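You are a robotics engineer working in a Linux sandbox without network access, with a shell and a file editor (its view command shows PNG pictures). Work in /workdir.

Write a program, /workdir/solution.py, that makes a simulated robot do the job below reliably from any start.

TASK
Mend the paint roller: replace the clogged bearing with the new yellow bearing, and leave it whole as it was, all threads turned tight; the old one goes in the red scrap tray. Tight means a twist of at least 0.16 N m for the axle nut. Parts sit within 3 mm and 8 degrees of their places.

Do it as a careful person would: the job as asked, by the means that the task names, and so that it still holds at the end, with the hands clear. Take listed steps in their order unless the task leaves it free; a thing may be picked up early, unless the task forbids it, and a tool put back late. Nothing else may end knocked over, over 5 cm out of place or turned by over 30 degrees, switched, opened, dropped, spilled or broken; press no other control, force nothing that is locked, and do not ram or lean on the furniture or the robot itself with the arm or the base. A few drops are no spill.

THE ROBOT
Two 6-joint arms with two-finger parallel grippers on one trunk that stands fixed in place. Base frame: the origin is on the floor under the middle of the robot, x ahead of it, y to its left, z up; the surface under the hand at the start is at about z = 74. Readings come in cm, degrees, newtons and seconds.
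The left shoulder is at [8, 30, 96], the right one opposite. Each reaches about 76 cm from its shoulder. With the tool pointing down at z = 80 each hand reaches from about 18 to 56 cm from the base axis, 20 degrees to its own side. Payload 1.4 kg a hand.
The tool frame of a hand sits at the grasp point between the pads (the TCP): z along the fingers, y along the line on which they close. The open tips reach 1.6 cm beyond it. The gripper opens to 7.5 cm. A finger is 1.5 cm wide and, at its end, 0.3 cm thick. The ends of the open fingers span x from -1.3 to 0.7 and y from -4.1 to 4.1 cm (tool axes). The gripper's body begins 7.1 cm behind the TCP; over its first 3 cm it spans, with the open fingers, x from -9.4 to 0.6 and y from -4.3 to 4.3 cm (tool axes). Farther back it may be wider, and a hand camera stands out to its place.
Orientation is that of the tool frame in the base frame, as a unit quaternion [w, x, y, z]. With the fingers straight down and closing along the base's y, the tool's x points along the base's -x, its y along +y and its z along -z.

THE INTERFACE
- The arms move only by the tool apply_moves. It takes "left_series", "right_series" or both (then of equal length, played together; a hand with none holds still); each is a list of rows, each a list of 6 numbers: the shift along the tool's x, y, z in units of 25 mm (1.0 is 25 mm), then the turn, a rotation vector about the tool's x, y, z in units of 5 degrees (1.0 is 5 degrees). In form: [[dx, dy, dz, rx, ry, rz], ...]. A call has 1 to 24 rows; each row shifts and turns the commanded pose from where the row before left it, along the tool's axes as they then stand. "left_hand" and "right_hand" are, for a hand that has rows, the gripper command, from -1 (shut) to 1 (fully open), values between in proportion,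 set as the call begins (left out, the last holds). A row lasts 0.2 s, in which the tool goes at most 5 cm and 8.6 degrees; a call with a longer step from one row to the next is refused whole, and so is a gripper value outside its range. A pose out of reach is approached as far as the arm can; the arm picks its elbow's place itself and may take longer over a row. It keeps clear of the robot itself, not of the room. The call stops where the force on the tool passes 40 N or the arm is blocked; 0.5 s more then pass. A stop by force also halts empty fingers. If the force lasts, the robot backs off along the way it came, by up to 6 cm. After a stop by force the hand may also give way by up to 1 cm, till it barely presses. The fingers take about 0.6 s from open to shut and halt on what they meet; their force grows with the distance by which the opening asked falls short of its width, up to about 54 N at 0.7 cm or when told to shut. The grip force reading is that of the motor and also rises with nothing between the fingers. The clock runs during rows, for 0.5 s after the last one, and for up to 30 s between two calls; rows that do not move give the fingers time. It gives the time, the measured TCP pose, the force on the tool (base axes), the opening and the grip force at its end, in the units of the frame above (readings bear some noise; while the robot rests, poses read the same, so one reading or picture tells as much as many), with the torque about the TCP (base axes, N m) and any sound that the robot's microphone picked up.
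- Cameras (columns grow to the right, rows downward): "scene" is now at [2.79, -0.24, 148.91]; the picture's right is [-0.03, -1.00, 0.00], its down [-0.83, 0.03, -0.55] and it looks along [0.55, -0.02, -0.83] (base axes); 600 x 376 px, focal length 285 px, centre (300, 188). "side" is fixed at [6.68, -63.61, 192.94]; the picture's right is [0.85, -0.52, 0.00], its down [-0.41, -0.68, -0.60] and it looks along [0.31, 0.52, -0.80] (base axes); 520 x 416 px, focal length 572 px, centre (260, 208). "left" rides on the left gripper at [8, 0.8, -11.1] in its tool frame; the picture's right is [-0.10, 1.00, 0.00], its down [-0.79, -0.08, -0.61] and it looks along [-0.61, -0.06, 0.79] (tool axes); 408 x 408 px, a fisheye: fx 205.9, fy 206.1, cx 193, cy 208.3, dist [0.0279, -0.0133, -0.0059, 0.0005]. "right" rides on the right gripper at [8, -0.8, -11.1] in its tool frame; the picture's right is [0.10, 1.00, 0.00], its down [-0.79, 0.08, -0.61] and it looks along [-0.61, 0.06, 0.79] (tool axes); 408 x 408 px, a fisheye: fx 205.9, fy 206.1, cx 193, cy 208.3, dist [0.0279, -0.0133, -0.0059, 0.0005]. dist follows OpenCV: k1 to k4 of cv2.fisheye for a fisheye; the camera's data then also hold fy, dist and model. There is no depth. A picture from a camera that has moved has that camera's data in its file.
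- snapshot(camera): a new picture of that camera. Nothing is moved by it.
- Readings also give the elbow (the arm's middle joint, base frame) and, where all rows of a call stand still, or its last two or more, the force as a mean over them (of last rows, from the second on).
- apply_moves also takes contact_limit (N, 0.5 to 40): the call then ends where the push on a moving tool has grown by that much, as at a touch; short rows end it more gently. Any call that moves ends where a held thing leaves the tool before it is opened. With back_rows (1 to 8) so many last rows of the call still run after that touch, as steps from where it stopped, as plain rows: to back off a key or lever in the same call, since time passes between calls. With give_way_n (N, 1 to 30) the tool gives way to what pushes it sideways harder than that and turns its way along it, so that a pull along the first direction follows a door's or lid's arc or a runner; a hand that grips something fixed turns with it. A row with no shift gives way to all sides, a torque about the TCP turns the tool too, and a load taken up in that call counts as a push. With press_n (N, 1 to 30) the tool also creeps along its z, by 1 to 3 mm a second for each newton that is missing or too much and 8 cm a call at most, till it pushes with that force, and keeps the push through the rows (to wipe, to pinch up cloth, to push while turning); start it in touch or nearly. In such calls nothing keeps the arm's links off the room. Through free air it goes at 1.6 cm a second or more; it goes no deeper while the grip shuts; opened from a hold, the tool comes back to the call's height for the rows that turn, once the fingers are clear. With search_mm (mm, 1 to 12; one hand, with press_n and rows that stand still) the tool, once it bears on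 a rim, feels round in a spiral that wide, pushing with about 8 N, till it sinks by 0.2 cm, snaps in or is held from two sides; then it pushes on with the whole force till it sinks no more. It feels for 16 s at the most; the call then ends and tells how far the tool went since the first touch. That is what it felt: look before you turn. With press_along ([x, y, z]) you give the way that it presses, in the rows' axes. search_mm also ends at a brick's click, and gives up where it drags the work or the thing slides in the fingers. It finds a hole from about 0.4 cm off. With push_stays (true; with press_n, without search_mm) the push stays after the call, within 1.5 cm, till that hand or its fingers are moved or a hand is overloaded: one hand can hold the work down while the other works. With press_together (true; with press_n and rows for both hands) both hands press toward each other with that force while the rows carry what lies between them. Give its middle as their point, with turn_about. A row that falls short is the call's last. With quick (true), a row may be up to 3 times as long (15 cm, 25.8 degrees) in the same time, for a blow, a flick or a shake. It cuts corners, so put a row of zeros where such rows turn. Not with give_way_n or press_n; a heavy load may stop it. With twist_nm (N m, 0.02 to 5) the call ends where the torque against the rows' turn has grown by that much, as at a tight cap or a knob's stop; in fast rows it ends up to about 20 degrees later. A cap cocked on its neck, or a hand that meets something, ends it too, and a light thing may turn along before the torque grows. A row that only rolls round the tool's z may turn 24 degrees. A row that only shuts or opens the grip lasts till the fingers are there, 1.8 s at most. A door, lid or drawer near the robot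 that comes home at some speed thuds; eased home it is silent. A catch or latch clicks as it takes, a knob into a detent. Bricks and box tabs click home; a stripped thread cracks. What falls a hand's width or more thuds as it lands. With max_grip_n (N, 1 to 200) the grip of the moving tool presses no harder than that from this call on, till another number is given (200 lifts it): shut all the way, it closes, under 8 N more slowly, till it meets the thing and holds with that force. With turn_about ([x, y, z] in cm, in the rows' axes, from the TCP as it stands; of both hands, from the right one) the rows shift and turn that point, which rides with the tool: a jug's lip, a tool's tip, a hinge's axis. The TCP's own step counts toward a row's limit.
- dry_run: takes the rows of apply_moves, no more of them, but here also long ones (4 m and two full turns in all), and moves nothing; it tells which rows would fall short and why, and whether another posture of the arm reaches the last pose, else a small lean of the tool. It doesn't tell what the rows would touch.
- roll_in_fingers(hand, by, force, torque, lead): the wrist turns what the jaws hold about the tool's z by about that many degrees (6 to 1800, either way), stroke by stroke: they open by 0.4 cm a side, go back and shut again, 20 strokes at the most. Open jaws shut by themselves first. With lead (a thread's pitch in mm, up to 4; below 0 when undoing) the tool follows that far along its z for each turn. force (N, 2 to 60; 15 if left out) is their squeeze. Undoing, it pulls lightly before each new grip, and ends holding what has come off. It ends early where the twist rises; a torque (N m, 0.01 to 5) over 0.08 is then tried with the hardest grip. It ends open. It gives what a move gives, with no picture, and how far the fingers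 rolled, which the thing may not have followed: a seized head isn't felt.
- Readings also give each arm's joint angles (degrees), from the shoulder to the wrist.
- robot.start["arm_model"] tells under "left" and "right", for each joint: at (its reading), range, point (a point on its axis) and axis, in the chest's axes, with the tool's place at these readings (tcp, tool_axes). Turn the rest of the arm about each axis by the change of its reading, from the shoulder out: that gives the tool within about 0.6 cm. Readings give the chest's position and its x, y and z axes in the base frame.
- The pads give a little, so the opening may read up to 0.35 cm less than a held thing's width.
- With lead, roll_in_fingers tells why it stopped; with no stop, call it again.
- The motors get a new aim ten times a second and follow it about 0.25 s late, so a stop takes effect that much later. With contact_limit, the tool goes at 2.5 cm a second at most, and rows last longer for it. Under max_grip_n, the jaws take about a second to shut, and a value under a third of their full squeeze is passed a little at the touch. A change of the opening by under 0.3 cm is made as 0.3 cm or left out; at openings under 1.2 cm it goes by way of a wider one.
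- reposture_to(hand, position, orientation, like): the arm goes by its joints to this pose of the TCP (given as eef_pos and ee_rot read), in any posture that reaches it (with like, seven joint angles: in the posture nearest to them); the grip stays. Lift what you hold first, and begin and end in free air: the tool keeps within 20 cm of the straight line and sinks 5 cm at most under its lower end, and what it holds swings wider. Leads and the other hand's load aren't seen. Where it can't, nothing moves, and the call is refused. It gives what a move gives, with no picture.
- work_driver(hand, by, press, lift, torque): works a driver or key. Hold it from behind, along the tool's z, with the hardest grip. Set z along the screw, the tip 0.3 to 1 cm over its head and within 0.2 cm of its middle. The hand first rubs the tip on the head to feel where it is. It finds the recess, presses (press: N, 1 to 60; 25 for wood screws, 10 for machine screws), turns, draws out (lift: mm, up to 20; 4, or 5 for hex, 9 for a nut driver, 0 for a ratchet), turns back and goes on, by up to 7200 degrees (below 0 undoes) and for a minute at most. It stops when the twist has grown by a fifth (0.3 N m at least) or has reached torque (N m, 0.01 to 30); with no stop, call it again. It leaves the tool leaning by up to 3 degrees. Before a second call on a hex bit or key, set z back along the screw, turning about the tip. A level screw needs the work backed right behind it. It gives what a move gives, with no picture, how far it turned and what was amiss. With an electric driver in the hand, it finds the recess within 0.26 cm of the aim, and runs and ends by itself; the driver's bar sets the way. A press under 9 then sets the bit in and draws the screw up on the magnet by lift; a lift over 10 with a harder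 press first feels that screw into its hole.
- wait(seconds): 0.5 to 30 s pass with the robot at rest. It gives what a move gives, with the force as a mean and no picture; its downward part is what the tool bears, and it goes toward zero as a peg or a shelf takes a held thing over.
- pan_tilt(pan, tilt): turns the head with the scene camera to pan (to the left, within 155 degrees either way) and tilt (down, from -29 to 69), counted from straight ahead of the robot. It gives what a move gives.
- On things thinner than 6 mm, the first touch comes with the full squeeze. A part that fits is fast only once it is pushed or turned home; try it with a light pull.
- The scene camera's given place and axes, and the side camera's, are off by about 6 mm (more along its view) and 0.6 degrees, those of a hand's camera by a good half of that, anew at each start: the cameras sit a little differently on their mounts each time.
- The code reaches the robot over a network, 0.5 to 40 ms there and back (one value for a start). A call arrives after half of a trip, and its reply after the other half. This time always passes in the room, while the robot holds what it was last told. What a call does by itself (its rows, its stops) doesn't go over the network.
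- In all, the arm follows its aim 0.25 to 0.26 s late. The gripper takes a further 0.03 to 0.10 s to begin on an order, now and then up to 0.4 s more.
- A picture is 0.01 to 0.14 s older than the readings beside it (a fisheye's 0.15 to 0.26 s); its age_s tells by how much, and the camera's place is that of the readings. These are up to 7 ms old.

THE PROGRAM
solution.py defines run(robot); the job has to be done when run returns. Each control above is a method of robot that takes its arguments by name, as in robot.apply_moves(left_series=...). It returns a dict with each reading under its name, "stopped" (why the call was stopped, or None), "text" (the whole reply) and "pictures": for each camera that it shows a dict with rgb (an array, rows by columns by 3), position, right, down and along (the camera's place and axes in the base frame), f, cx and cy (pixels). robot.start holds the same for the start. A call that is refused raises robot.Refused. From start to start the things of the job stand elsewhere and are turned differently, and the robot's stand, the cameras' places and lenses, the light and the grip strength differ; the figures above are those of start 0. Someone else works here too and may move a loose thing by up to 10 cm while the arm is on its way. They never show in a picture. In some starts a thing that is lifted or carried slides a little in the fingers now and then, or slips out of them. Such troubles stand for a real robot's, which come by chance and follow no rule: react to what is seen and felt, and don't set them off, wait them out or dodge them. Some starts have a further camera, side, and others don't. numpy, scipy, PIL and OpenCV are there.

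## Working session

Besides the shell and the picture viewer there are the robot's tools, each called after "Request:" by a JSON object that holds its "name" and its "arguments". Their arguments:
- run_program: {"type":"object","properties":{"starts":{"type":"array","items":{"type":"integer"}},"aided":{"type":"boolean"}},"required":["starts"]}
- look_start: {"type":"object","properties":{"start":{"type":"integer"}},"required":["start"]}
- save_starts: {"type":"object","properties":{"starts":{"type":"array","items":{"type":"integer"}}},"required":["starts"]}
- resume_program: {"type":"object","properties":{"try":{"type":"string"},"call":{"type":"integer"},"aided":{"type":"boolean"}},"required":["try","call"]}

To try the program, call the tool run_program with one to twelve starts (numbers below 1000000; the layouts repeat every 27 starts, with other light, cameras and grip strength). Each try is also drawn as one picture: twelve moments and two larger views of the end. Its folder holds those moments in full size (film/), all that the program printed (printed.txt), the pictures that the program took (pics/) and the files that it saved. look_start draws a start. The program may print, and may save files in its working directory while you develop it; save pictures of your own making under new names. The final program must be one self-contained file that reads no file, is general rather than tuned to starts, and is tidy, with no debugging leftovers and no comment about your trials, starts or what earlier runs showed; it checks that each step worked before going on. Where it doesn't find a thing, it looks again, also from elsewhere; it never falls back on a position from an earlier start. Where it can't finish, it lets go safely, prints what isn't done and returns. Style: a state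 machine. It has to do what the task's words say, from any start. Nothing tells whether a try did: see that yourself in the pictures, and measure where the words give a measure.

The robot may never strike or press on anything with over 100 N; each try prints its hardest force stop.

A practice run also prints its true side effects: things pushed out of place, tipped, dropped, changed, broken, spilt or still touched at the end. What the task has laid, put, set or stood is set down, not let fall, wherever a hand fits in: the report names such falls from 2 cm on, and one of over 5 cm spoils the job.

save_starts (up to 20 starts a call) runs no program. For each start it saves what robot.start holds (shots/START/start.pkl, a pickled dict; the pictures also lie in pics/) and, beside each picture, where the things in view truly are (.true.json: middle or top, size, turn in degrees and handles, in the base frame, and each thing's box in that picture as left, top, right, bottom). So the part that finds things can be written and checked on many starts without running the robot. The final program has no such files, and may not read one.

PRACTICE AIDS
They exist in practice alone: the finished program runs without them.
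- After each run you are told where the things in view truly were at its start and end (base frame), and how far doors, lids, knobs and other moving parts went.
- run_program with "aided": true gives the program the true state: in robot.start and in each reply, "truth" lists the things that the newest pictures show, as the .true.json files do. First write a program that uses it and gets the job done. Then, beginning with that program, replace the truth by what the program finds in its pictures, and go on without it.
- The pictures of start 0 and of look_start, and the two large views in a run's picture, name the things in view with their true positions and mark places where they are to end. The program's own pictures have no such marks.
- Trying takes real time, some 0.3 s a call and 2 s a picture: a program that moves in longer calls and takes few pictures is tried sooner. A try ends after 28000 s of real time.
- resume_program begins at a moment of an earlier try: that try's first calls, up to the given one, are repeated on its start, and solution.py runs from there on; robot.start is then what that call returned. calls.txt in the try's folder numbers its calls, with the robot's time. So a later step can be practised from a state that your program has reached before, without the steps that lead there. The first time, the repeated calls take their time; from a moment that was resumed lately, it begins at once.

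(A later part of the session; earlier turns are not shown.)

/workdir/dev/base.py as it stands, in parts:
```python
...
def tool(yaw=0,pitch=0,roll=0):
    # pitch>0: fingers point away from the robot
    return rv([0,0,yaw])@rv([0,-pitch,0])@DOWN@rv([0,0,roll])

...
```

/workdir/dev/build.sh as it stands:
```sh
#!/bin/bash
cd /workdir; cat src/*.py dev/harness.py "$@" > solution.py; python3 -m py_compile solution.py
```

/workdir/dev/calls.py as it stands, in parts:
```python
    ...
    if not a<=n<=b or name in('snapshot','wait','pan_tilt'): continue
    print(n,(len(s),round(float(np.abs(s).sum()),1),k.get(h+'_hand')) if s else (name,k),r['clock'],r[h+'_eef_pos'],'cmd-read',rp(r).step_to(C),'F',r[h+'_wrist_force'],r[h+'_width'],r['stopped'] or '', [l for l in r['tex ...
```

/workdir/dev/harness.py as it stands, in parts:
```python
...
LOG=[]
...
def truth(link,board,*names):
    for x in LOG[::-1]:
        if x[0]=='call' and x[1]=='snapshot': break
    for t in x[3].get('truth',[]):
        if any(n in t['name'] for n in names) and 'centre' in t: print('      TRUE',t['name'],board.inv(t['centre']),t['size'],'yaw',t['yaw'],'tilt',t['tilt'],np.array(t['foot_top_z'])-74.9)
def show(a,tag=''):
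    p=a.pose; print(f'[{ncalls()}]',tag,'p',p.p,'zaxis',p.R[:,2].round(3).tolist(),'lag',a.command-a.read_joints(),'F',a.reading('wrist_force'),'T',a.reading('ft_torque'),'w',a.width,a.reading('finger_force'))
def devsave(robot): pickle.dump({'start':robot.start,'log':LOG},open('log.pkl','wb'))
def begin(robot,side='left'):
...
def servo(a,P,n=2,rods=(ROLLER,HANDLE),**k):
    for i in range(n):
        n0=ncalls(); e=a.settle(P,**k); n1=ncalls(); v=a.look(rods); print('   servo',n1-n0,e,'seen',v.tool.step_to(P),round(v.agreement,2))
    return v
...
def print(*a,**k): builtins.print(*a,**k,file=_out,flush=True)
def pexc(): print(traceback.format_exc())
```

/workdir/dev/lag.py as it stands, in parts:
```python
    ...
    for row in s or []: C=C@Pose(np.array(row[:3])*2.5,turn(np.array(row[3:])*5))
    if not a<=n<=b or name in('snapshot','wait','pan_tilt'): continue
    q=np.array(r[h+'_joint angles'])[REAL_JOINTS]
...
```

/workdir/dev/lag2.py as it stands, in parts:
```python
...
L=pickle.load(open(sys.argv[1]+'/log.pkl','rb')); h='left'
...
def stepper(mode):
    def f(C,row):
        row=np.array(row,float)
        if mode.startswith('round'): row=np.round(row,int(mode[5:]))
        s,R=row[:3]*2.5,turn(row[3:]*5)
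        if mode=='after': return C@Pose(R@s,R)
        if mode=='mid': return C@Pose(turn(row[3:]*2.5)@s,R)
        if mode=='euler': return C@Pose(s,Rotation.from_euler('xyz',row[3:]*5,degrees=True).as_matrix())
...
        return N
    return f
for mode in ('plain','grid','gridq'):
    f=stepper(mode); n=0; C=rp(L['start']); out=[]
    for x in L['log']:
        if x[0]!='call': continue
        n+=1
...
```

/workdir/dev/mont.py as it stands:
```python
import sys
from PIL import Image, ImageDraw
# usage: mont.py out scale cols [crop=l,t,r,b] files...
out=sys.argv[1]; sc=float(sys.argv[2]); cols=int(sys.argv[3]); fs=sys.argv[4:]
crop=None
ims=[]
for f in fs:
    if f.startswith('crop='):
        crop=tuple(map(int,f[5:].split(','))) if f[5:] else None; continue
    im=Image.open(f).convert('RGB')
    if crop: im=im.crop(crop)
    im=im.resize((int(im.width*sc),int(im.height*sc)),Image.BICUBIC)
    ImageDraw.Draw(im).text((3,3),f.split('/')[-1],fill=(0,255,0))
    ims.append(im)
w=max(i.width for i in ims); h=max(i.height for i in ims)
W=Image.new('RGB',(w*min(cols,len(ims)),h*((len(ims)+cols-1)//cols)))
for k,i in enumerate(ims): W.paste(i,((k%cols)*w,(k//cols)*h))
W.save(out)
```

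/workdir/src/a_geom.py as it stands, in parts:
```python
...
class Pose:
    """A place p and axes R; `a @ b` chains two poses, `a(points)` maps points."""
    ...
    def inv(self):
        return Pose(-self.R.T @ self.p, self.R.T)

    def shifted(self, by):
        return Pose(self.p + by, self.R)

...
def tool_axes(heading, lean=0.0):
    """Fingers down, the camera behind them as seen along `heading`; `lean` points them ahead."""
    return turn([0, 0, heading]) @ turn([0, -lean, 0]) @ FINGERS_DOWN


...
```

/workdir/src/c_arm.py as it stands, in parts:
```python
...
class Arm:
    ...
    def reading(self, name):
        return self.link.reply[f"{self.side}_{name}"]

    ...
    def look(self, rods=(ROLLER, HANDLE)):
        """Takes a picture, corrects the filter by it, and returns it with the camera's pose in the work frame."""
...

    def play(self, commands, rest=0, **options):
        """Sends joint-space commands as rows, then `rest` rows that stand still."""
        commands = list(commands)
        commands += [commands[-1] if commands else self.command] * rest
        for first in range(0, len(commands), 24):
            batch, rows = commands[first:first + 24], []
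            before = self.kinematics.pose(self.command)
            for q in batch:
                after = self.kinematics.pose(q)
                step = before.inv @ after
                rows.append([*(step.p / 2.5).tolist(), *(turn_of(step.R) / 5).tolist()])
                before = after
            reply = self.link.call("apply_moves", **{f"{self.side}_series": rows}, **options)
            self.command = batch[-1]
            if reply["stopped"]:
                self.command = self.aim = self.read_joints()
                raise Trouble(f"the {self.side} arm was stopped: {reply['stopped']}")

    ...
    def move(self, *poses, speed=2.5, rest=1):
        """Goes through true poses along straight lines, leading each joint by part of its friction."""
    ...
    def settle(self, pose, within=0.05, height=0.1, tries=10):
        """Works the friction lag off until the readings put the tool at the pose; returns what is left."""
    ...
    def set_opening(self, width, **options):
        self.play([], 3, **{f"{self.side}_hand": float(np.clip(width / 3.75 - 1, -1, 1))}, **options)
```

```bash
cd /workdir && cat runs/010*/out.txt | cut -c1-220
```

```text
x [0.002, 0.0, 0.0, 0.0, 0.0, 0.0] 120 sent [0.6 0.  0.  0.  0.  0. ] got [ 1.08 -0.05 -0.12 -0.24 -0.8   0.12]
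x [0.004, 0.0, 0.0, 0.0, 0.0, 0.0] 60 sent [0.6 0.  0.  0.  0.  0. ] got [ 0.47 -0.22 -0.07  0.11 -0.34  0.  ]
x [0.006, 0.0, 0.0, 0.0, 0.0, 0.0] 40 sent [0.6 0.  0.  0.  0.  0. ] got [ 0.32 -0.03  0.02 -0.11 -0.   -0.23]
x [0.009, 0.0, 0.0, 0.0, 0.0, 0.0] 26 sent [0.59 0.   0.   0.   0.   0.  ] got [ 0.51 -0.11 -0.12 -0.23 -0.23  0.12]
x [0.012, 0.0, 0.0, 0.0, 0.0, 0.0] 20 sent [0.6 0.  0.  0.  0.  0. ] got [ 0.41  0.11 -0.07 -0.23 -0.23 -0.11]
x [0.02, 0.0, 0.0, 0.0, 0.0, 0.0] 12 sent [0.6 0.  0.  0.  0.  0. ] got [ 0.58 -0.15  0.02 -0.12 -0.34  0.  ]
x with big y [0.002, 0.0, 0.0, 0.0, 0.0, 0.0] 120 sent [0.6 0.  0.  0.  0.  0. ] got [ 1.05 -0.01 -0.13 -0.12 -0.57 -0.22]
x with big y [0.004, 0.0, 0.0, 0.0, 0.0, 0.0] 60 sent [0.6 0.  0.  0.  0.  0. ] got [ 0.57 -0.1  -0.1   0.23 -0.    0.12]
x with big y [0.008, 0.0, 0.0, 0.0, 0.0, 0.0] 30 sent [0.6 0.  0.  0.  0.  0. ] got [ 0.55 -0.11  0.11  0.12 -0.12 -0.11]
x with big roll [0.002, 0.0, 0.0, 0.0, 0.0, 0.0] 120 sent [ 0.6  -0.01  0.    0.    0.   -0.  ] got [ 1.26 -0.17 -0.13  0.34 -0.12  0.12]
x with big roll [0.004, 0.0, 0.0, 0.0, 0.0, 0.0] 60 sent [ 0.6  -0.01  0.    0.    0.   -0.  ] got [ 0.4   0.05 -0.16  0.11 -0.69  0.01]
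x with big roll [0.008, 0.0, 0.0, 0.0, 0.0, 0.0] 30 sent [ 0.6  -0.01  0.    0.    0.   -0.  ] got [ 0.54 -0.02  0.06  0.12  0.11 -0.11]
x with big pitch [0.002, 0.0, 0.0, 0.0, 0.0, 0.0] 120 sent [ 0.6   0.    0.01  0.   -0.    0.  ] got [ 1.39  0.03  0.21 -0.11  0.46  0.22]
x with big pitch [0.004, 0.0, 0.0, 0.0, 0.0, 0.0] 60 sent [ 0.6   0.    0.01  0.   -0.    0.  ] got [ 0.76 -0.01 -0.02  0.35  0.45 -0.11]
x with big pitch [0.008, 0.0, 0.0, 0.0, 0.0, 0.0] 30 sent [ 0.6   0.    0.01  0.   -0.    0.  ] got [ 0.56 -0.14  0.11  0.12  0.11  0.  ]
ry [0.0, 0.0, 0.0, 0.0, 0.004, 0.0] 120 sent [0.  0.  0.  0.  2.4 0. ] got [-0.03 -0.03  0.15 -0.32  2.41 -0.13]
ry [0.0, 0.0, 0.0, 0.0, 0.008, 0.0] 62 sent [0.   0.   0.   0.   2.48 0.  ] got [ 0.3  -0.11  0.26  0.25  3.32  0.33]
ry [0.0, 0.0, 0.0, 0.0, 0.016, 0.0] 31 sent [0.   0.   0.   0.   2.48 0.  ] got [ 0.08  0.03 -0.08  0.13  2.29 -0.01]
ry [0.0, 0.0, 0.0, 0.0, 0.03, 0.0] 16 sent [0.  0.  0.  0.  2.4 0. ] got [ 0.01  0.11  0.31  0.02  2.75 -0.23]
ry with big y [0.0, 0.0, 0.0, 0.0, 0.004, 0.0] 120 sent [0.  0.  0.  0.  2.4 0. ] got [ 0.01  0.01 -0.12 -0.21  2.41 -0.01]
ry with big y [0.0, 0.0, 0.0, 0.0, 0.008, 0.0] 62 sent [0.   0.   0.   0.   2.48 0.  ] got [ 0.27  0.03  0.13  0.14  2.98 -0.01]
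ry with big y [0.0, 0.0, 0.0, 0.0, 0.016, 0.0] 31 sent [ 0.   -0.25  0.    0.    2.48  0.  ] got [ 0.26 -0.13 -0.12 -0.2   2.52 -0.13]
ry with big roll [0.0, 0.0, 0.0, 0.0, 0.004, 0.0] 120 sent [ 0.    0.    0.    0.03  2.4  -0.  ] got [ 0.18 -0.11  0.01 -0.2   2.52 -0.13]
ry with big roll [0.0, 0.0, 0.0, 0.0, 0.008, 0.0] 62 sent [ 0.    0.    0.    0.03  2.48 -0.  ] got [-0.01 -0.1  -0.04  0.37  2.28 -0.24]
ry with big roll [0.0, 0.0, 0.0, 0.0, 0.016, 0.0] 31 sent [ 0.    0.    0.    0.    2.48 -1.5 ] got [ 0.12 -0.08  0.08 -0.08  2.29 -1.38]
```

```bash
cd /workdir && python3 - <<'EOF'
import re
s=open('dev/lag2.py').read()
s=s.replace("        return C@Pose(s,R)\n","        N=C@Pose(s,R)\n        if mode.startswith('grid'): N=Pose(N.p.round(2),N.R)\n        if mode=='gridq': N=Pose(N.p,Rotation.from_quat(Rotation.from_matrix(N.R).as_quat().round(4)).as_matrix())\n        return N\n").replace("('plain','after','mid','round2','round3','euler')","('plain','grid','gridq')")
s=s[:s.index("for x in L['log']:\n    if x[0]=='call' and len")]
open('dev/lag2.py','w').write(s)
EOF
python3 dev/lag2.py runs/008_start10
```

```text
plain
[[-0.03 -0.26  0.48 -0.43 -1.12 -0.59]
 [ 0.01 -0.24  0.5  -0.24 -1.29 -0.58]
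 [-0.18 -0.2   0.33 -0.22 -1.14 -0.87]
 [-0.3  -0.13  0.25 -0.02 -1.11 -0.92]
 [-0.49  0.01  0.16 -0.45 -1.19 -0.69]
 [-0.57 -0.05  0.09 -0.34 -1.12 -0.75]
 [-0.52  0.04  0.09 -0.54 -1.06 -0.89]]
grid
[[-0.09 -0.23  0.51 -0.43 -1.12 -0.59]
 [-0.04 -0.25  0.52 -0.24 -1.29 -0.58]
 [-0.2  -0.23  0.55 -0.22 -1.14 -0.87]
 [-0.19 -0.1   0.58 -0.02 -1.11 -0.92]
 [-0.31  0.05  0.5  -0.45 -1.19 -0.69]
 [-0.36  0.04  0.45 -0.34 -1.12 -0.75]
 [-0.29  0.14  0.52 -0.54 -1.06 -0.89]]
gridq
[[-0.09 -0.23  0.51 -0.45 -1.12 -0.6 ]
 [-0.04 -0.25  0.52 -0.27 -1.34 -0.63]
 [-0.2  -0.23  0.54 -0.25 -1.29 -0.98]
 [-0.21 -0.12  0.58 -0.05 -1.27 -1.05]
 [-0.36  0.02  0.49 -0.48 -1.44 -0.84]
 [-0.38  0.    0.44 -0.35 -1.36 -0.92]
 [-0.31  0.1   0.52 -0.57 -1.32 -1.07]]
```

```bash
cd /workdir && python3 - <<'EOF'
s=open('src/c_arm.py').read()
old=s[s.index("            before = self.kinematics.pose(self.command)\n"):s.index("                step = before.inv @ after")]
new='''            before = self.on_grid(self.command)
            for q in batch:
                after = self.on_grid(q)
'''
s=s.replace(old,new)
s=s.replace('''    def play(self, commands''','''    def on_grid(self, q):
        """The robot keeps its aim to 0.1 mm, so rows that are whole multiples of that do not drift."""
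        pose = self.kinematics.pose(q)
        return Pose(pose.p.round(2), pose.R)

    def play(self, commands''')
open('src/c_arm.py','w').write(s)
EOF
dev/build.sh dev/e6.py
```

```text
(no output)
```

Request:
{"name": "run_program", "arguments": {"starts": [10], "aided": true}}

```text
start 10: the program ran to its end; ended at 386 s after 269 calls; force stops 0; side effects: none; picture: runs/011_start10/film.png
truly, at the start (base frame, cm): new yellow bearing middle [43.2, 0.7, 75.7], turned 127.0 degrees; short roller sleeve middle [43.0, 23.0, 83.3], turned -90.0 degrees; black end bearing middle [43.0, 23.0, 88.3], turned -90.0 degrees; axle nut middle [43.0, 23.0, 89.7], turned -90.0 degrees; clogged bearing middle [43.0, 23.0, 78.7], turned -90.0 degrees; roller scrap top [51.0, -28.5, 75.3], turned -90.0 degrees; red scrap tray middle [51.0, -28.5, 76.0], turned -90.0 degrees; clamped roller frame middle [50.7, 23.0, 82.6], turned -90.0 degrees; roller work board middle [52.0, -3.0, 74.4], turned -90.0 degrees; wax pot middle [74.7, 32.0, 77.1], turned -90.0 degrees; green touch-up pot middle [74.7, 24.0, 77.5], turned -90.0 degrees
truly, at the end (base frame, cm): new yellow bearing middle [43.2, 0.7, 75.7], turned 127.0 degrees; short roller sleeve middle [43.0, 23.3, 83.3], turned -91.0 degrees; black end bearing middle [43.0, 23.3, 88.3], turned -92.0 degrees; axle nut middle [41.1, 13.3, 75.6], turned -121.0 degrees; clogged bearing middle [43.0, 23.3, 78.7], turned -91.0 degrees; roller scrap top [51.0, -28.5, 75.3], turned -90.0 degrees; red scrap tray middle [51.0, -28.5, 76.0], turned -90.0 degrees; clamped roller frame middle [50.7, 23.2, 82.6], turned -91.0 degrees; roller work board middle [52.0, -3.0, 74.4], turned -90.0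 degrees; green touch-up pot middle [74.7, 24.0, 77.5], turned -90.0 degrees; wax pot middle [74.7, 32.0, 77.1], turned -90.0 degrees
```

```bash
cd /workdir && cat runs/011*/out.txt | cut -c1-200
```

```text
mount True [ 0.13  0.22 -0.41  0.16  0.21 -0.05]
state 0.9320754716981132 [ 0.32 -0.33  0.14  0.54  1.09 -0.51]
   servo 3 [-0.03 -0.03  0.01 -0.   -0.28 -0.08] seen [-0.17 -0.02  0.04  0.12 -0.09 -0.19] 0.94
   servo 10 [-0.04 -0.03 -0.04  0.18  0.12 -0.27] seen [-0.02  0.   -0.01  0.1  -0.06 -0.27] 0.95
   servo 0 [ 0.01  0.01 -0.01  0.09 -0.07 -0.3 ] seen [-0.04  0.   -0.01  0.1  -0.06 -0.26] 0.95
0 rise [-0.12 -0.07  0.06] [ 0.04  0.17 16.32] F [-5.9, 0.5, -8.2] 2.41
      TRUE axle nut [ 0.   0.  14.8] [2.7, 2.7, 1.5] yaw 40.0 tilt 0 [14.1 15.6]
1 rise [-0.14 -0.05  0.07] [-0.02  0.07 16.22] F [-3.9, 0.4, -8.8] 2.55
      TRUE axle nut [ 0.   0.  14.9] [2.7, 2.7, 1.5] yaw -173.0 tilt 0 [14.1 15.6]
2 rise [-0.11 -0.01  0.07] [-0.09 -0.08 16.37] F [-5.2, -0.4, -7.3] 2.6
      TRUE axle nut [ 0.   0.  14.9] [2.7, 2.7, 1.5] yaw -24.0 tilt 0 [14.2 15.7]
3 rise [-0.11  0.02  0.1 ] [-0.08 -0.14 16.45] F [-6.3, -0.3, -7.8] 2.45
      TRUE axle nut [ 0.   0.  15.1] [2.7, 2.7, 1.5] yaw 131.0 tilt 0 [14.3 15.8]
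4 rise [-0.13  0.06  0.06] [-0.18 -0.22 16.45] F [-4.1, -0.8, -8.1] 2.55
      TRUE axle nut [ 0.   0.1 15.1] [2.7, 2.7, 1.5] yaw -85.0 tilt 0 [14.3 15.8]
5 rise [-0.07  0.01  0.07] [-0.13 -0.14 16.6 ] F [0.5, -0.2, -5.6] 2.6
      TRUE axle nut [ 0.   0.1 15.1] [2.7, 2.7, 1.5] yaw 64.0 tilt 0 [14.4 15.9]
6 rise [-0.12  0.03  0.1 ] [-0.12 -0.12 16.73] F [-6.1, -0.3, -8.9] 2.45
      TRUE axle nut [ 0.   0.1 15.2] [2.7, 2.7, 1.5] yaw -141.0 tilt 0 [14.4 15.9]
7 rise [-0.12  0.04  0.08] [-0.1  -0.03 16.65] F [-3.9, 0.3, -8.5] 2.45
      TRUE axle nut [ 0.   0.2 15.2] [2.7, 2.7, 1.5] yaw -3.0 tilt 0 [14.5 16. ]
8 rise [-0.12 -0.01  0.05] [-0.09 -0.07 16.7 ] F [-5.6, 0.2, -8.7] 2.58
      TRUE axle nut [ 0.   0.2 15.3] [2.7, 2.7, 1.5] yaw 144.0 tilt 0 [14.5 16. ]
9 rise [-0.14  0.03  0.05] [-0.11 -0.07 16.73] F [-4.6, -0.1, -8.1] 2.58
      TRUE axle nut [ 0.   0.2 15.3] [2.7, 2.7, 1.5] yaw -65.0 tilt 0 [14.6 16.1]
10 rise [-0.14  0.04  0.06] [-0.08 -0.05 16.87] F [-6.0, -0.4, -8.6] 2.45
      TRUE axle nut [ 0.   0.2 15.4] [2.7, 2.7, 1.5] yaw 85.0 tilt 0 [14.6 16.1]
11 rise [-0.13  0.02  0.06] [-0.12 -0.06 16.92] F [-5.5, -0.2, -8.3] 2.56
      TRUE axle nut [ 0.   0.3 15.4] [2.7, 2.7, 1.5] yaw -128.0 tilt 0 [14.7 16.2]
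12 rise [-0.1  -0.05  0.05] [-0.08 -0.04 17.03] F [-4.9, 0.3, -7.3] 2.6
      TRUE axle nut [ 0.   0.3 15.5] [2.7, 2.7, 1.5] yaw 22.0 tilt 0 [14.7 16.2]
13 rise [-0.09 -0.09  0.1 ] [ 0.01  0.13 17.16] F [-4.1, -0.2, -7.1] 2.45
      TRUE axle nut [ 0.   0.3 15.5] [2.7, 2.7, 1.5] yaw 176.0 tilt 0 [14.8 16.3]
14 rise [0.03 0.02 0.52] [ 0.08  0.12 17.69] F [0.3, -0.1, -1.5] 2.56
      TRUE axle nut [ 0.1  0.3 16.1] [2.7, 2.7, 1.5] yaw -36.0 tilt 1 [15.3 16.8]
[227]  p [ 0.2   0.11 18.09] zaxis [-0.002, 0.0, -1.0] lag [ 0.37 -1.24 -0.22  0.49  0.02  0.67] F [-0.3, -0.1, -2.9] T [0.08, -0.03, -0.03] w 2.56 21.5
      TRUE black end bearing [ 0.   0.3 13.4] [4.7, 4.7, 1.1] yaw -92.0 tilt 0 [12.9 14. ]
      TRUE axle nut [ 0.2  0.3 16.4] [2.7, 2.7, 1.5] yaw -36.0 tilt 1 [15.7 17.2]
[230]  p [ 0.21  0.13 18.69] zaxis [-0.002, 0.002, -1.0] lag [ 0.31 -1.32 -0.11  0.42 -0.06  0.62] F [0.8, 0.5, -1.6] T [-0.03, -0.06, -0.03] w 2.56 20.3
      TRUE black end bearing [ 0.   0.3 13.4] [4.7, 4.7, 1.1] yaw -92.0 tilt 0 [12.9 14. ]
      TRUE axle nut [ 0.2  0.3 17. ] [2.7, 2.7, 1.5] yaw -36.0 tilt 1 [16.3 17.8]
[233]  p [ 0.2   0.07 19.47] zaxis [-0.002, 0.002, -1.0] lag [ 0.2  -1.28 -0.17  0.46 -0.25  0.57] F [0.0, -0.7, -2.5] T [-0.01, -0.07, -0.04] w 2.56 21.1
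      TRUE black end bearing [ 0.   0.3 13.4] [4.7, 4.7, 1.1] yaw -92.0 tilt 0 [12.9 14. ]
      TRUE axle nut [ 0.2  0.2 17.8] [2.7, 2.7, 1.5] yaw -36.0 tilt 1 [17.  18.6]
      TRUE axle nut [-2.1 -9.9  4.4] [2.7, 2.7, 1.5] yaw -121.0 tilt 0 [3.6 5.2]
   servo 10 [-0.08  0.13 -0.01  0.12  0.15 -0.04] seen [-0.13  0.04  0.04  0.17  0.09 -0.19] 0.55
      TRUE axle nut [-1.9 -9.7  0.9] [2.7, 2.7, 1.5] yaw -121.0 tilt 1 [0.1 1.6]
[253]  p [ -1.97 -10.07   2.28] zaxis [0.002, -0.002, -1.0] lag [ 0.17 -0.16  0.6  -0.38  0.45  0.21] F [0.4, 0.4, -0.3] T [-0.06, -0.05, 0.04] w 2.56 21.1
[254]  p [ -1.93 -10.09   2.26] zaxis [0.004, -0.003, -1.0] lag [ 0.12  0.64  0.68 -0.56  0.42  0.12] F [3.1, -1.3, 2.6] T [0.01, 0.11, 0.03] w 2.56 20.6
[255]  p [ -1.93 -10.03   2.23] zaxis [0.003, -0.003, -1.0] lag [ 0.17  1.2   0.74 -0.88  0.49  0.02] F [0.2, -0.1, 3.9] T [0.02, 0.02, 0.04] w 2.56 20.5
[256]  p [-1.88 -9.94  2.19] zaxis [0.003, -0.003, -1.0] lag [ 0.36  1.37  0.84 -1.16  0.46 -0.02] F [-0.2, -1.0, 5.2] T [0.06, 0.09, 0.08] w 2.56 20.9
      TRUE axle nut [-1.9 -9.7  0.7] [2.7, 2.7, 1.5] yaw -121.0 tilt 0 [0.  1.5]
      TRUE axle nut [-1.9 -9.7  0.7] [2.7, 2.7, 1.5] yaw -121.0 tilt 0 [0.  1.5]
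```

```bash
cd /workdir && ls runs/011*/pics | tail -14; f=$(ls runs/011*/pics/*left.png | tail -12); python3 dev/mont.py /tmp/m.png 0.95 4 $f
```

```text
273_left.json
273_left.png
276_left.json
276_left.png
290_left.json
290_left.png
296_left.json
296_left.png
300_left.json
300_left.png
305_left.json
305_left.png
308_left.json
308_left.png
```

View /tmp/m.png

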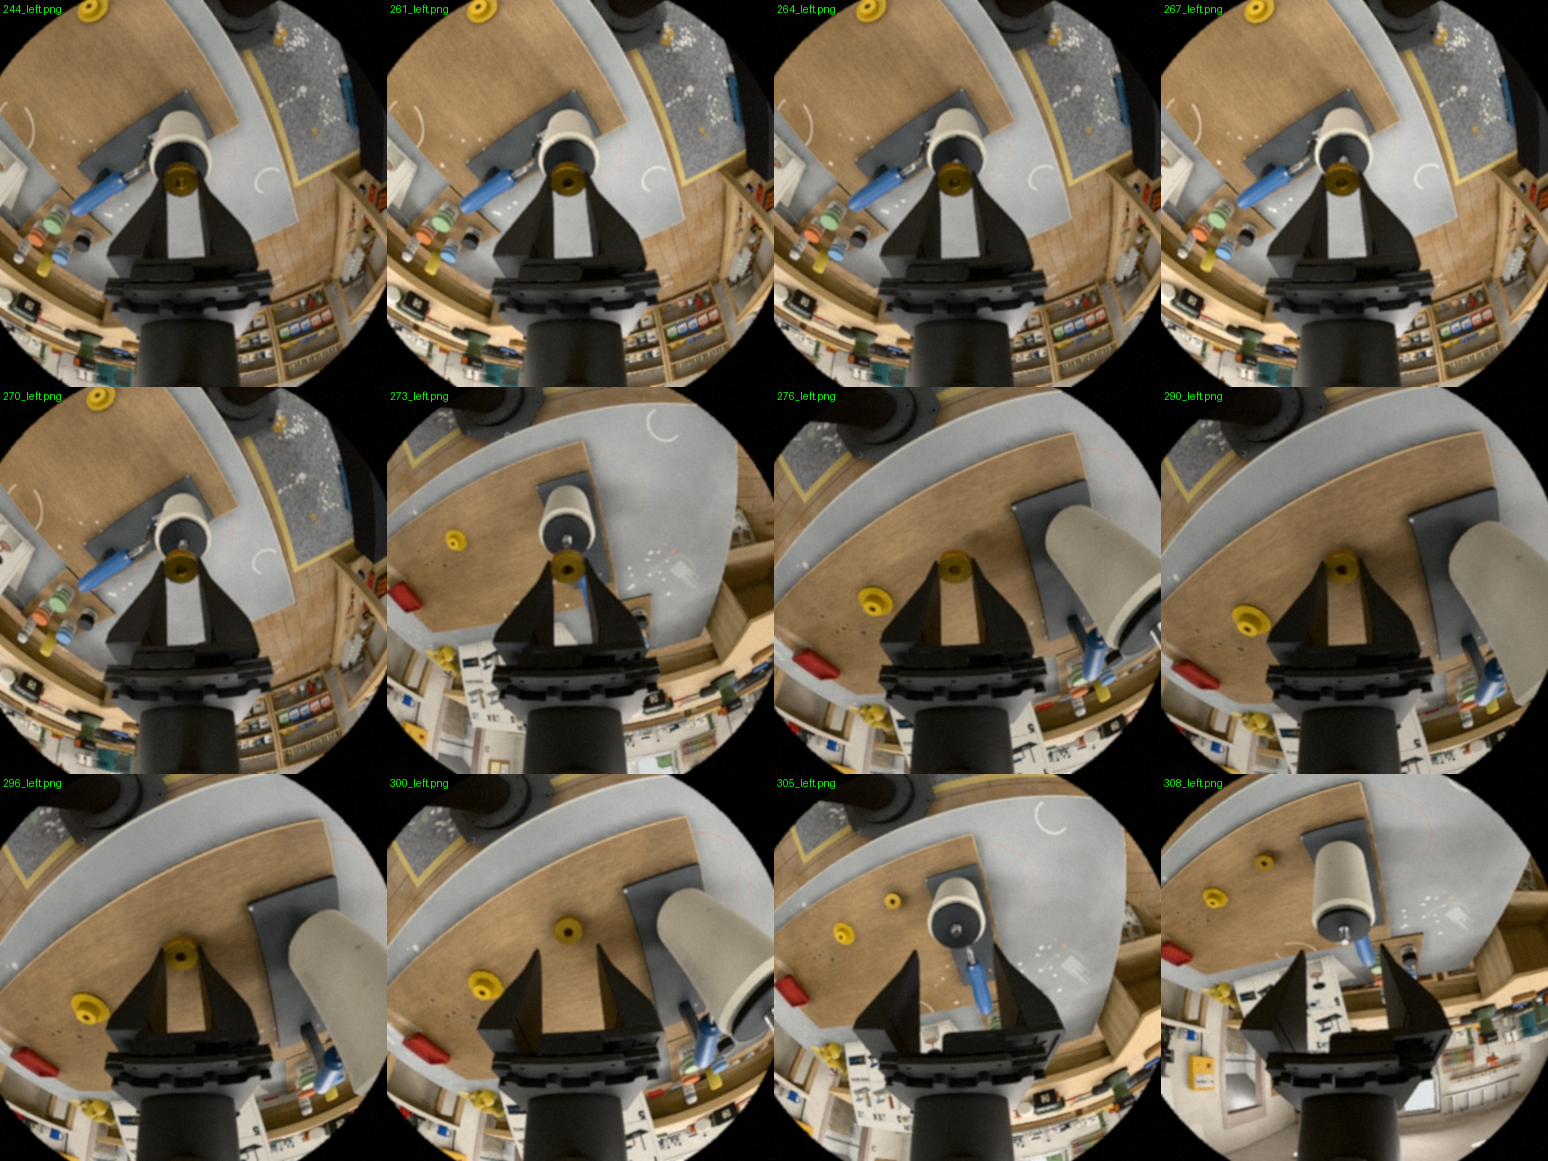

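```bash
cd /workdir && cat > dev/e8.py <<'EOF'
def at(x,y,z,h,l=0): return Pose((x,y,z),tool_axes(h,l))
def tr(link,B,name):
    for x in LOG[::-1]:
        if x[0]=='call' and x[1]=='snapshot':
            for t in x[3].get('truth',[]):
                if name in t['name'] and 'centre' in t: return B.inv(t['centre'])
def undo_nut(link,B,a,hd):
        P=at(0,0,18,hd); a.move(P); servo(a,P,1)
        a.set_opening(3.6)
        z=16.15
        for k in range(26):
            P=at(0,0,z,hd-75); a.move(P); a.settle(P,within=.1,tries=3) if k else servo(a,P,2)
            a.set_opening(0,max_grip_n=20); a.play([],1)
            z+=.0625; P=at(0,0,z,hd+75); a.move(P,speed=2); p0=a.pose.p
            if k>11:
                a.move(P.shifted([0,0,.7]),speed=.4); rise=a.pose.p-p0
                v=a.look(); print(k,'rise',rise,v.tool.p,'F',a.reading('wrist_force'),a.width); truth(link,B,'nut')
                if rise[2]>.35: break
                a.move(P)
            a.set_opening(3.6)
        return P
def pick(link,B,a,P,opening,force,names):
    a.set_opening(opening); a.move(P.shifted([0,0,2])); a.look(); a.move(P,speed=1); servo(a,P,1,within=.08); truth(link,B,*names)
    a.set_opening(0,max_grip_n=force); a.play([],2); show(a,'gripped'); a.look(); truth(link,B,*names)
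def lift(link,B,a,P,dzs,names):
    for dz in dzs:
        a.move(P.shifted([0,0,dz]),speed=.6); a.look(); show(a,'lift'); truth(link,B,*names)
def put(link,B,a,P,opening,names,top=27):
    a.move(Pose((*P.p[:2],a.pose.p[2]),P.R),P.shifted([0,0,1])); a.look(); truth(link,B,*names)
    a.move(P.shifted([0,0,-.3]),speed=.3); show(a,'down'); a.look(); truth(link,B,*names)
    a.set_opening(opening); a.move(P.shifted([0,0,4]),speed=1); a.look(); truth(link,B,*names)
def run(robot):
    try:
        link,B,a,hd=begin(robot)
        P=undo_nut(link,B,a,hd)
        a.move(P.shifted([0,0,3]),speed=.5); a.move(at(0,0,20,hd,5))
        put(link,B,a,at(-4,-9,2.15,hd-10),4.5,['nut'])
        a.move(at(-4,-9,19,hd),at(0,0,18,hd)); a.look(); o=tr(link,B,'black'); x,y=o[:2]
        P=at(x,y,15.15,hd); pick(link,B,a,P,5.8,15,['black']); lift(link,B,a,P,(.8,2,3.5),['black','sleeve','core'])
        put(link,B,a,at(-4,-15,2.25,hd-10),6,['black'])
        a.move(at(-4,-15,19,hd),at(0,0,19,hd)); a.look(); a.move(at(2,0,18,hd,20)); a.look();a.move(at(5,0,18,hd,-0)); a.look()
        P=at(x,y,12,hd,20); a.set_opening(7); a.move(at(x,y,17,hd,20)); pick(link,B,a,P,7,15,['sleeve']); lift(link,B,a,P,(2,6,9,13),['sleeve','core','clog'])
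        put(link,B,a,at(12,-24,8.5,hd-10,20),7,['sleeve'])
        a.move(at(12,-24,19,hd,20),at(0,0,19,hd,20)); a.look(); truth(link,B,'core','clog')
        a.move(at(2,0,18,hd,20)); a.look();a.move(at(5,0,18,hd,-0)); a.look()
        P=at(x,y,11.5,hd,20); a.set_opening(5); a.move(at(x,y,17,hd,20)); pick(link,B,a,P,5,15,['core']); lift(link,B,a,P,(2,6,9,12),['sleeve','core','clog'])
        put(link,B,a,at(12,-16,6.8,hd-10,20),5,['core'])
        a.move(at(12,-16,19,hd,20),at(0,0,19,hd,10)); a.look(); truth(link,B,'core','clog')
        a.move(at(5,0,18,hd,-0)); a.look(); a.move(at(-4,0,14,hd,20)); a.look(); a.move(at(-4,0,8,hd,20)); a.look()
    except Exception: pexc()
    finally: devsave(robot)
EOF
dev/build.sh dev/e8.py
```

```text
(no output)
```

Request:
{"name": "run_program", "arguments": {"starts": [10], "aided": true}}

```text
start 10: the program ran to its end; ended at 400 s after 271 calls; force stops 0; side effects: roller sleeve is still touched; picture: runs/012_start10/film.png
truly, at the start (base frame, cm): new yellow bearing middle [43.2, 0.7, 75.7], turned 127.0 degrees; short roller sleeve middle [43.0, 23.0, 83.3], turned -90.0 degrees; black end bearing middle [43.0, 23.0, 88.3], turned -90.0 degrees; axle nut middle [43.0, 23.0, 89.7], turned -90.0 degrees; clogged bearing middle [43.0, 23.0, 78.7], turned -90.0 degrees; roller scrap top [51.0, -28.5, 75.3], turned -90.0 degrees; red scrap tray middle [51.0, -28.5, 76.0], turned -90.0 degrees; clamped roller frame middle [50.7, 23.0, 82.6], turned -90.0 degrees; roller work board middle [52.0, -3.0, 74.4], turned -90.0 degrees; wax pot middle [74.7, 32.0, 77.1], turned -90.0 degrees; green touch-up pot middle [74.7, 24.0, 77.5], turned -90.0 degrees
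truly, at the end (base frame, cm): new yellow bearing middle [43.2, 0.7, 75.7], turned 127.0 degrees; orange roller core middle [43.0, 23.0, 90.3], turned -90.0 degrees; short roller sleeve middle [43.0, 22.7, 96.4], turned -90.0 degrees; black end bearing middle [38.6, 8.0, 75.4], turned -97.0 degrees; axle nut middle [38.9, 13.8, 75.6], turned -134.0 degrees; clogged bearing middle [42.9, 23.0, 78.7], turned -92.0 degrees; roller scrap top [51.0, -28.5, 75.3], turned -90.0 degrees; red scrap tray middle [51.0, -28.5, 76.0], turned -90.0 degrees; clamped roller frame middle [50.7, 23.0, 82.6], turned -90.0 degrees; roller work board middle [52.0, -3.0, 74.4], turned -90.0 degrees; green touch-up pot middle [74.7, 24.0, 77.5], turned -90.0 degrees; wax pot middle [74.7, 32.0, 77.1], turned -90.0 degrees
```

```bash
cd /workdir && cat runs/012*/out.txt | sed -e 's/zaxis.*lag/lag/' | cut -c1-170
```

```text
mount True [ 0.13  0.22 -0.42  0.16  0.21 -0.05]
state 0.9318181818181818 [ 0.36 -0.32  0.13  0.5   1.08 -0.41]
   servo 4 [ 0.03  0.01 -0.01  0.   -0.17  0.05] seen [-0.06 -0.11  0.04  0.17 -0.07 -0.29] 0.94
   servo 2 [0.01 0.05 0.03 0.14 0.06 0.02] seen [-0.03  0.12  0.06  0.18 -0.08  0.01] 0.96
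   servo 6 [-0.02  0.03 -0.05 -0.07  0.09  0.15] seen [-0.1   0.02 -0.07 -0.04  0.1   0.29] 0.96
12 rise [-0.12  0.08  0.05] [ 0.01  0.16 16.91] F [-4.2, 0.2, -9.0] 2.58
      TRUE axle nut [ 0.   0.  15.5] [2.7, 2.7, 1.5] yaw 10.0 tilt 0 [14.7 16.2]
13 rise [-0.12  0.09  0.06] [-0.02  0.11 17.1 ] F [-5.3, 1.1, -8.2] 2.6
      TRUE axle nut [ 0.   0.  15.5] [2.7, 2.7, 1.5] yaw 161.0 tilt 0 [14.8 16.3]
14 rise [ 0.06 -0.04  0.67] [ 0.07  0.02 17.71] F [0.1, 0.8, -2.2] 2.45
      TRUE axle nut [ 0.1 -0.1 16.2] [2.7, 2.7, 1.5] yaw -49.0 tilt 1 [15.4 17. ]
      TRUE axle nut [-4.2 -9.4  1.6] [2.7, 2.7, 1.5] yaw -134.0 tilt 0 [0.8 2.3]
[187] down p [-4.04 -9.19  2.22] lag [-0.45  0.61  1.6  -1.86 -0.39 -0.45] F [1.3, -0.6, 4.8] T [0.09, -0.08, -0.01] w 2.45 16.4
      TRUE axle nut [-4.1 -9.2  0.8] [2.7, 2.7, 1.5] yaw -134.0 tilt 1 [0.  1.5]
      TRUE axle nut [-4.1 -9.2  0.7] [2.7, 2.7, 1.5] yaw -134.0 tilt 0 [0.  1.5]
   servo 6 [-0.05  0.04 -0.09  0.01  0.12  0.15] seen [-0.03  0.06 -0.01 -0.    0.02  0.28] 0.95
      TRUE black end bearing [ 0.   0.  13.4] [4.7, 4.7, 1.1] yaw -90.0 tilt 0 [12.9 14. ]
[211] gripped p [ 0.08 -0.06 15.43] lag [-0.53 -1.32  0.43 -0.12 -0.11 -0.41] F [1.8, 0.1, 0.6] T [0.0, 0.02, -0.04] w 4.48 11.8
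      TRUE black end bearing [ 0.  -0.1 13.5] [4.7, 4.7, 1.1] yaw -89.0 tilt 0 [12.9 14. ]
[216] lift p [ 0.17 -0.05 16.11] lag [-0.39 -0.55 -0.34  0.45 -0.21 -0.18] F [-2.0, 0.7, -1.7] T [0.0, -0.05, -0.03] w 4.45 9.6
      TRUE short roller sleeve [0.  0.  8.4] [5.6, 5.3, 9.9] yaw -90.0 tilt 0 [ 3.5 13.4]
      TRUE black end bearing [ 0.  -0.1 14.2] [4.7, 4.7, 1.1] yaw -87.0 tilt 0 [13.6 14.7]
[219] lift p [ 0.13 -0.02 16.97] lag [-0.26 -0.73 -0.81  0.87 -0.47 -0.16] F [-0.8, -0.2, -2.3] T [-0.02, -0.09, -0.07] w 4.45 10.0
      TRUE orange roller core [0.  0.  8.5] [3.6, 3.4, 10.0] yaw -90.0 tilt 0 [ 3.5 13.5]
      TRUE short roller sleeve [0.  0.  8.4] [5.6, 5.3, 9.9] yaw -90.0 tilt 0 [ 3.5 13.4]
      TRUE black end bearing [ 0.  -0.1 15. ] [4.7, 4.7, 1.1] yaw -87.0 tilt 0 [14.5 15.6]
[222] lift p [ 0.12 -0.08 18.68] lag [-0.27 -0.92 -0.12  0.25 -0.4  -0.15] F [-1.8, 1.0, -2.1] T [0.02, -0.11, -0.03] w 4.45 10.3
      TRUE orange roller core [0.  0.  8.5] [3.6, 3.4, 10.0] yaw -90.0 tilt 0 [ 3.5 13.5]
      TRUE short roller sleeve [0.  0.  8.4] [5.6, 5.3, 9.9] yaw -90.0 tilt 0 [ 3.5 13.4]
      TRUE black end bearing [ 0.  -0.1 16.8] [4.7, 4.7, 1.1] yaw -87.0 tilt 0 [16.2 17.3]
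      TRUE black end bearing [ -4.4 -15.1   1.2] [4.7, 4.7, 1.1] yaw -97.0 tilt 1 [0.6 1.8]
[226] down p [ -4.2  -15.25   2.4 ] lag [-0.17  0.59  1.75 -2.18 -0.12  0.01] F [0.7, 0.2, 4.5] T [0.04, 0.08, -0.04] w 4.45 9.7
      TRUE black end bearing [ -4.4 -15.1   0.6] [4.7, 4.7, 1.1] yaw -97.0 tilt 0 [0.  1.1]
      TRUE black end bearing [ -4.4 -15.    0.5] [4.7, 4.7, 1.1] yaw -97.0 tilt 0 [0.  1.1]
   servo 5 [-0.03 -0.04  0.02  0.12  0.08  0.  ] seen [ 0.    0.05  0.1   0.11 -0.01  0.12] 0.96
      TRUE short roller sleeve [0.  0.  8.4] [5.6, 5.3, 9.9] yaw -90.0 tilt 0 [ 3.5 13.4]
[257] gripped p [ 0.03  0.   12.  ] lag [-0.58 -1.2   0.24 -0.01 -0.62 -0.56] F [3.5, -0.7, 0.6] T [0.01, 0.01, 0.03] w 5.42 10.4
      TRUE short roller sleeve [0.  0.  8.5] [5.6, 5.3, 9.9] yaw -90.0 tilt 0 [ 3.5 13.4]
[262] lift p [-0.    0.01 13.73] lag [-0.28 -1.35 -0.2   0.11 -0.21 -0.37] F [0.8, -0.1, -3.4] T [-0.05, -0.03, -0.03] w 5.42 10.9
      TRUE orange roller core [-0.1  0.   8.5] [3.6, 3.4, 10.0] yaw -90.0 tilt 0 [ 3.5 13.5]
      TRUE short roller sleeve [-0.1  0.  10.2] [5.6, 5.3, 9.9] yaw -90.0 tilt 1 [ 5.2 15.2]
      TRUE clogged bearing [0.  0.  3.8] [4.7, 4.7, 1.7] yaw -90.0 tilt 0 [3.  4.7]
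[265] lift p [ 0.04 -0.25 17.68] lag [-0.31 -1.32 -0.49  0.58 -0.17 -0.34] F [1.4, -0.8, -2.5] T [-0.07, -0.09, -0.05] w 5.42 10.5
      TRUE orange roller core [ 0.  -0.1  8.5] [3.6, 3.4, 10.0] yaw -90.0 tilt 2 [ 3.5 13.6]
      TRUE short roller sleeve [ 0.  -0.3 14.1] [5.6, 5.3, 9.9] yaw -90.0 tilt 1 [ 9.1 19.1]
      TRUE clogged bearing [0.  0.  3.8] [4.7, 4.7, 1.7] yaw -90.0 tilt 0 [3.  4.7]
[268] lift p [-0.02 -0.23 20.71] lag [-0.47 -1.31 -0.35  0.2  -0.07 -0.39] F [-0.6, 0.0, -2.7] T [-0.01, -0.05, -0.03] w 5.42 10.6
      TRUE orange roller core [-0.1 -0.1 11. ] [3.6, 3.4, 10.0] yaw -90.0 tilt 3 [ 5.9 16.1]
      TRUE short roller sleeve [ 0.  -0.3 17.1] [5.6, 5.3, 9.9] yaw -90.0 tilt 1 [12.2 22.1]
      TRUE clogged bearing [-0.1  0.   3.8] [4.7, 4.7, 1.7] yaw -92.0 tilt 0 [3.  4.7]
[271] lift p [ 0.   -0.19 25.14] lag [-0.41 -0.45  0.09 -0.17 -0.15 -0.34] F [-2.7, -0.9, -2.9] T [0.01, -0.04, -0.01] w 5.42 10.5
      TRUE orange roller core [ 0.   0.  15.4] [3.6, 3.4, 10.0] yaw -90.0 tilt 4 [10.3 20.5]
      TRUE short roller sleeve [ 0.  -0.3 21.5] [5.6, 5.3, 9.9] yaw -90.0 tilt 0 [16.6 26.5]
      TRUE clogged bearing [-0.1  0.   3.8] [4.7, 4.7, 1.7] yaw -92.0 tilt 0 [3.  4.7]
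Traceback (most recent call last):
  File "solution.py", line 621, in run
    put(link,B,a,at(12,-24,8.5,hd-10,20),7,['sleeve'])
    ~~~^^^^^^^^^^^^^^^^^^^^^^^^^^^^^^^^^^^^^^^^^^^^^^^
  File "solution.py", line 607, in put
    a.move(Pose((*P.p[:2],a.pose.p[2]),P.R),P.shifted([0,0,1])); a.look(); truth(link,B,*names)
    ~~~~~~^^^^^^^^^^^^^^^^^^^^^^^^^^^^^^^^^^^^^^^^^^^^^^^^^^^^^
  File "solution.py", line 508, in move
    raise Trouble(f"a pose is out of the {self.side} arm's reach")
<run_path>.Trouble: a pose is out of the left arm's reach
```

```bash
cd /workdir && f=$(ls runs/012*/pics/*left.png | tail -20); python3 dev/mont.py /tmp/m.png 1.25 5 crop=70,50,320,290 $f
```

```text
(no output)
```

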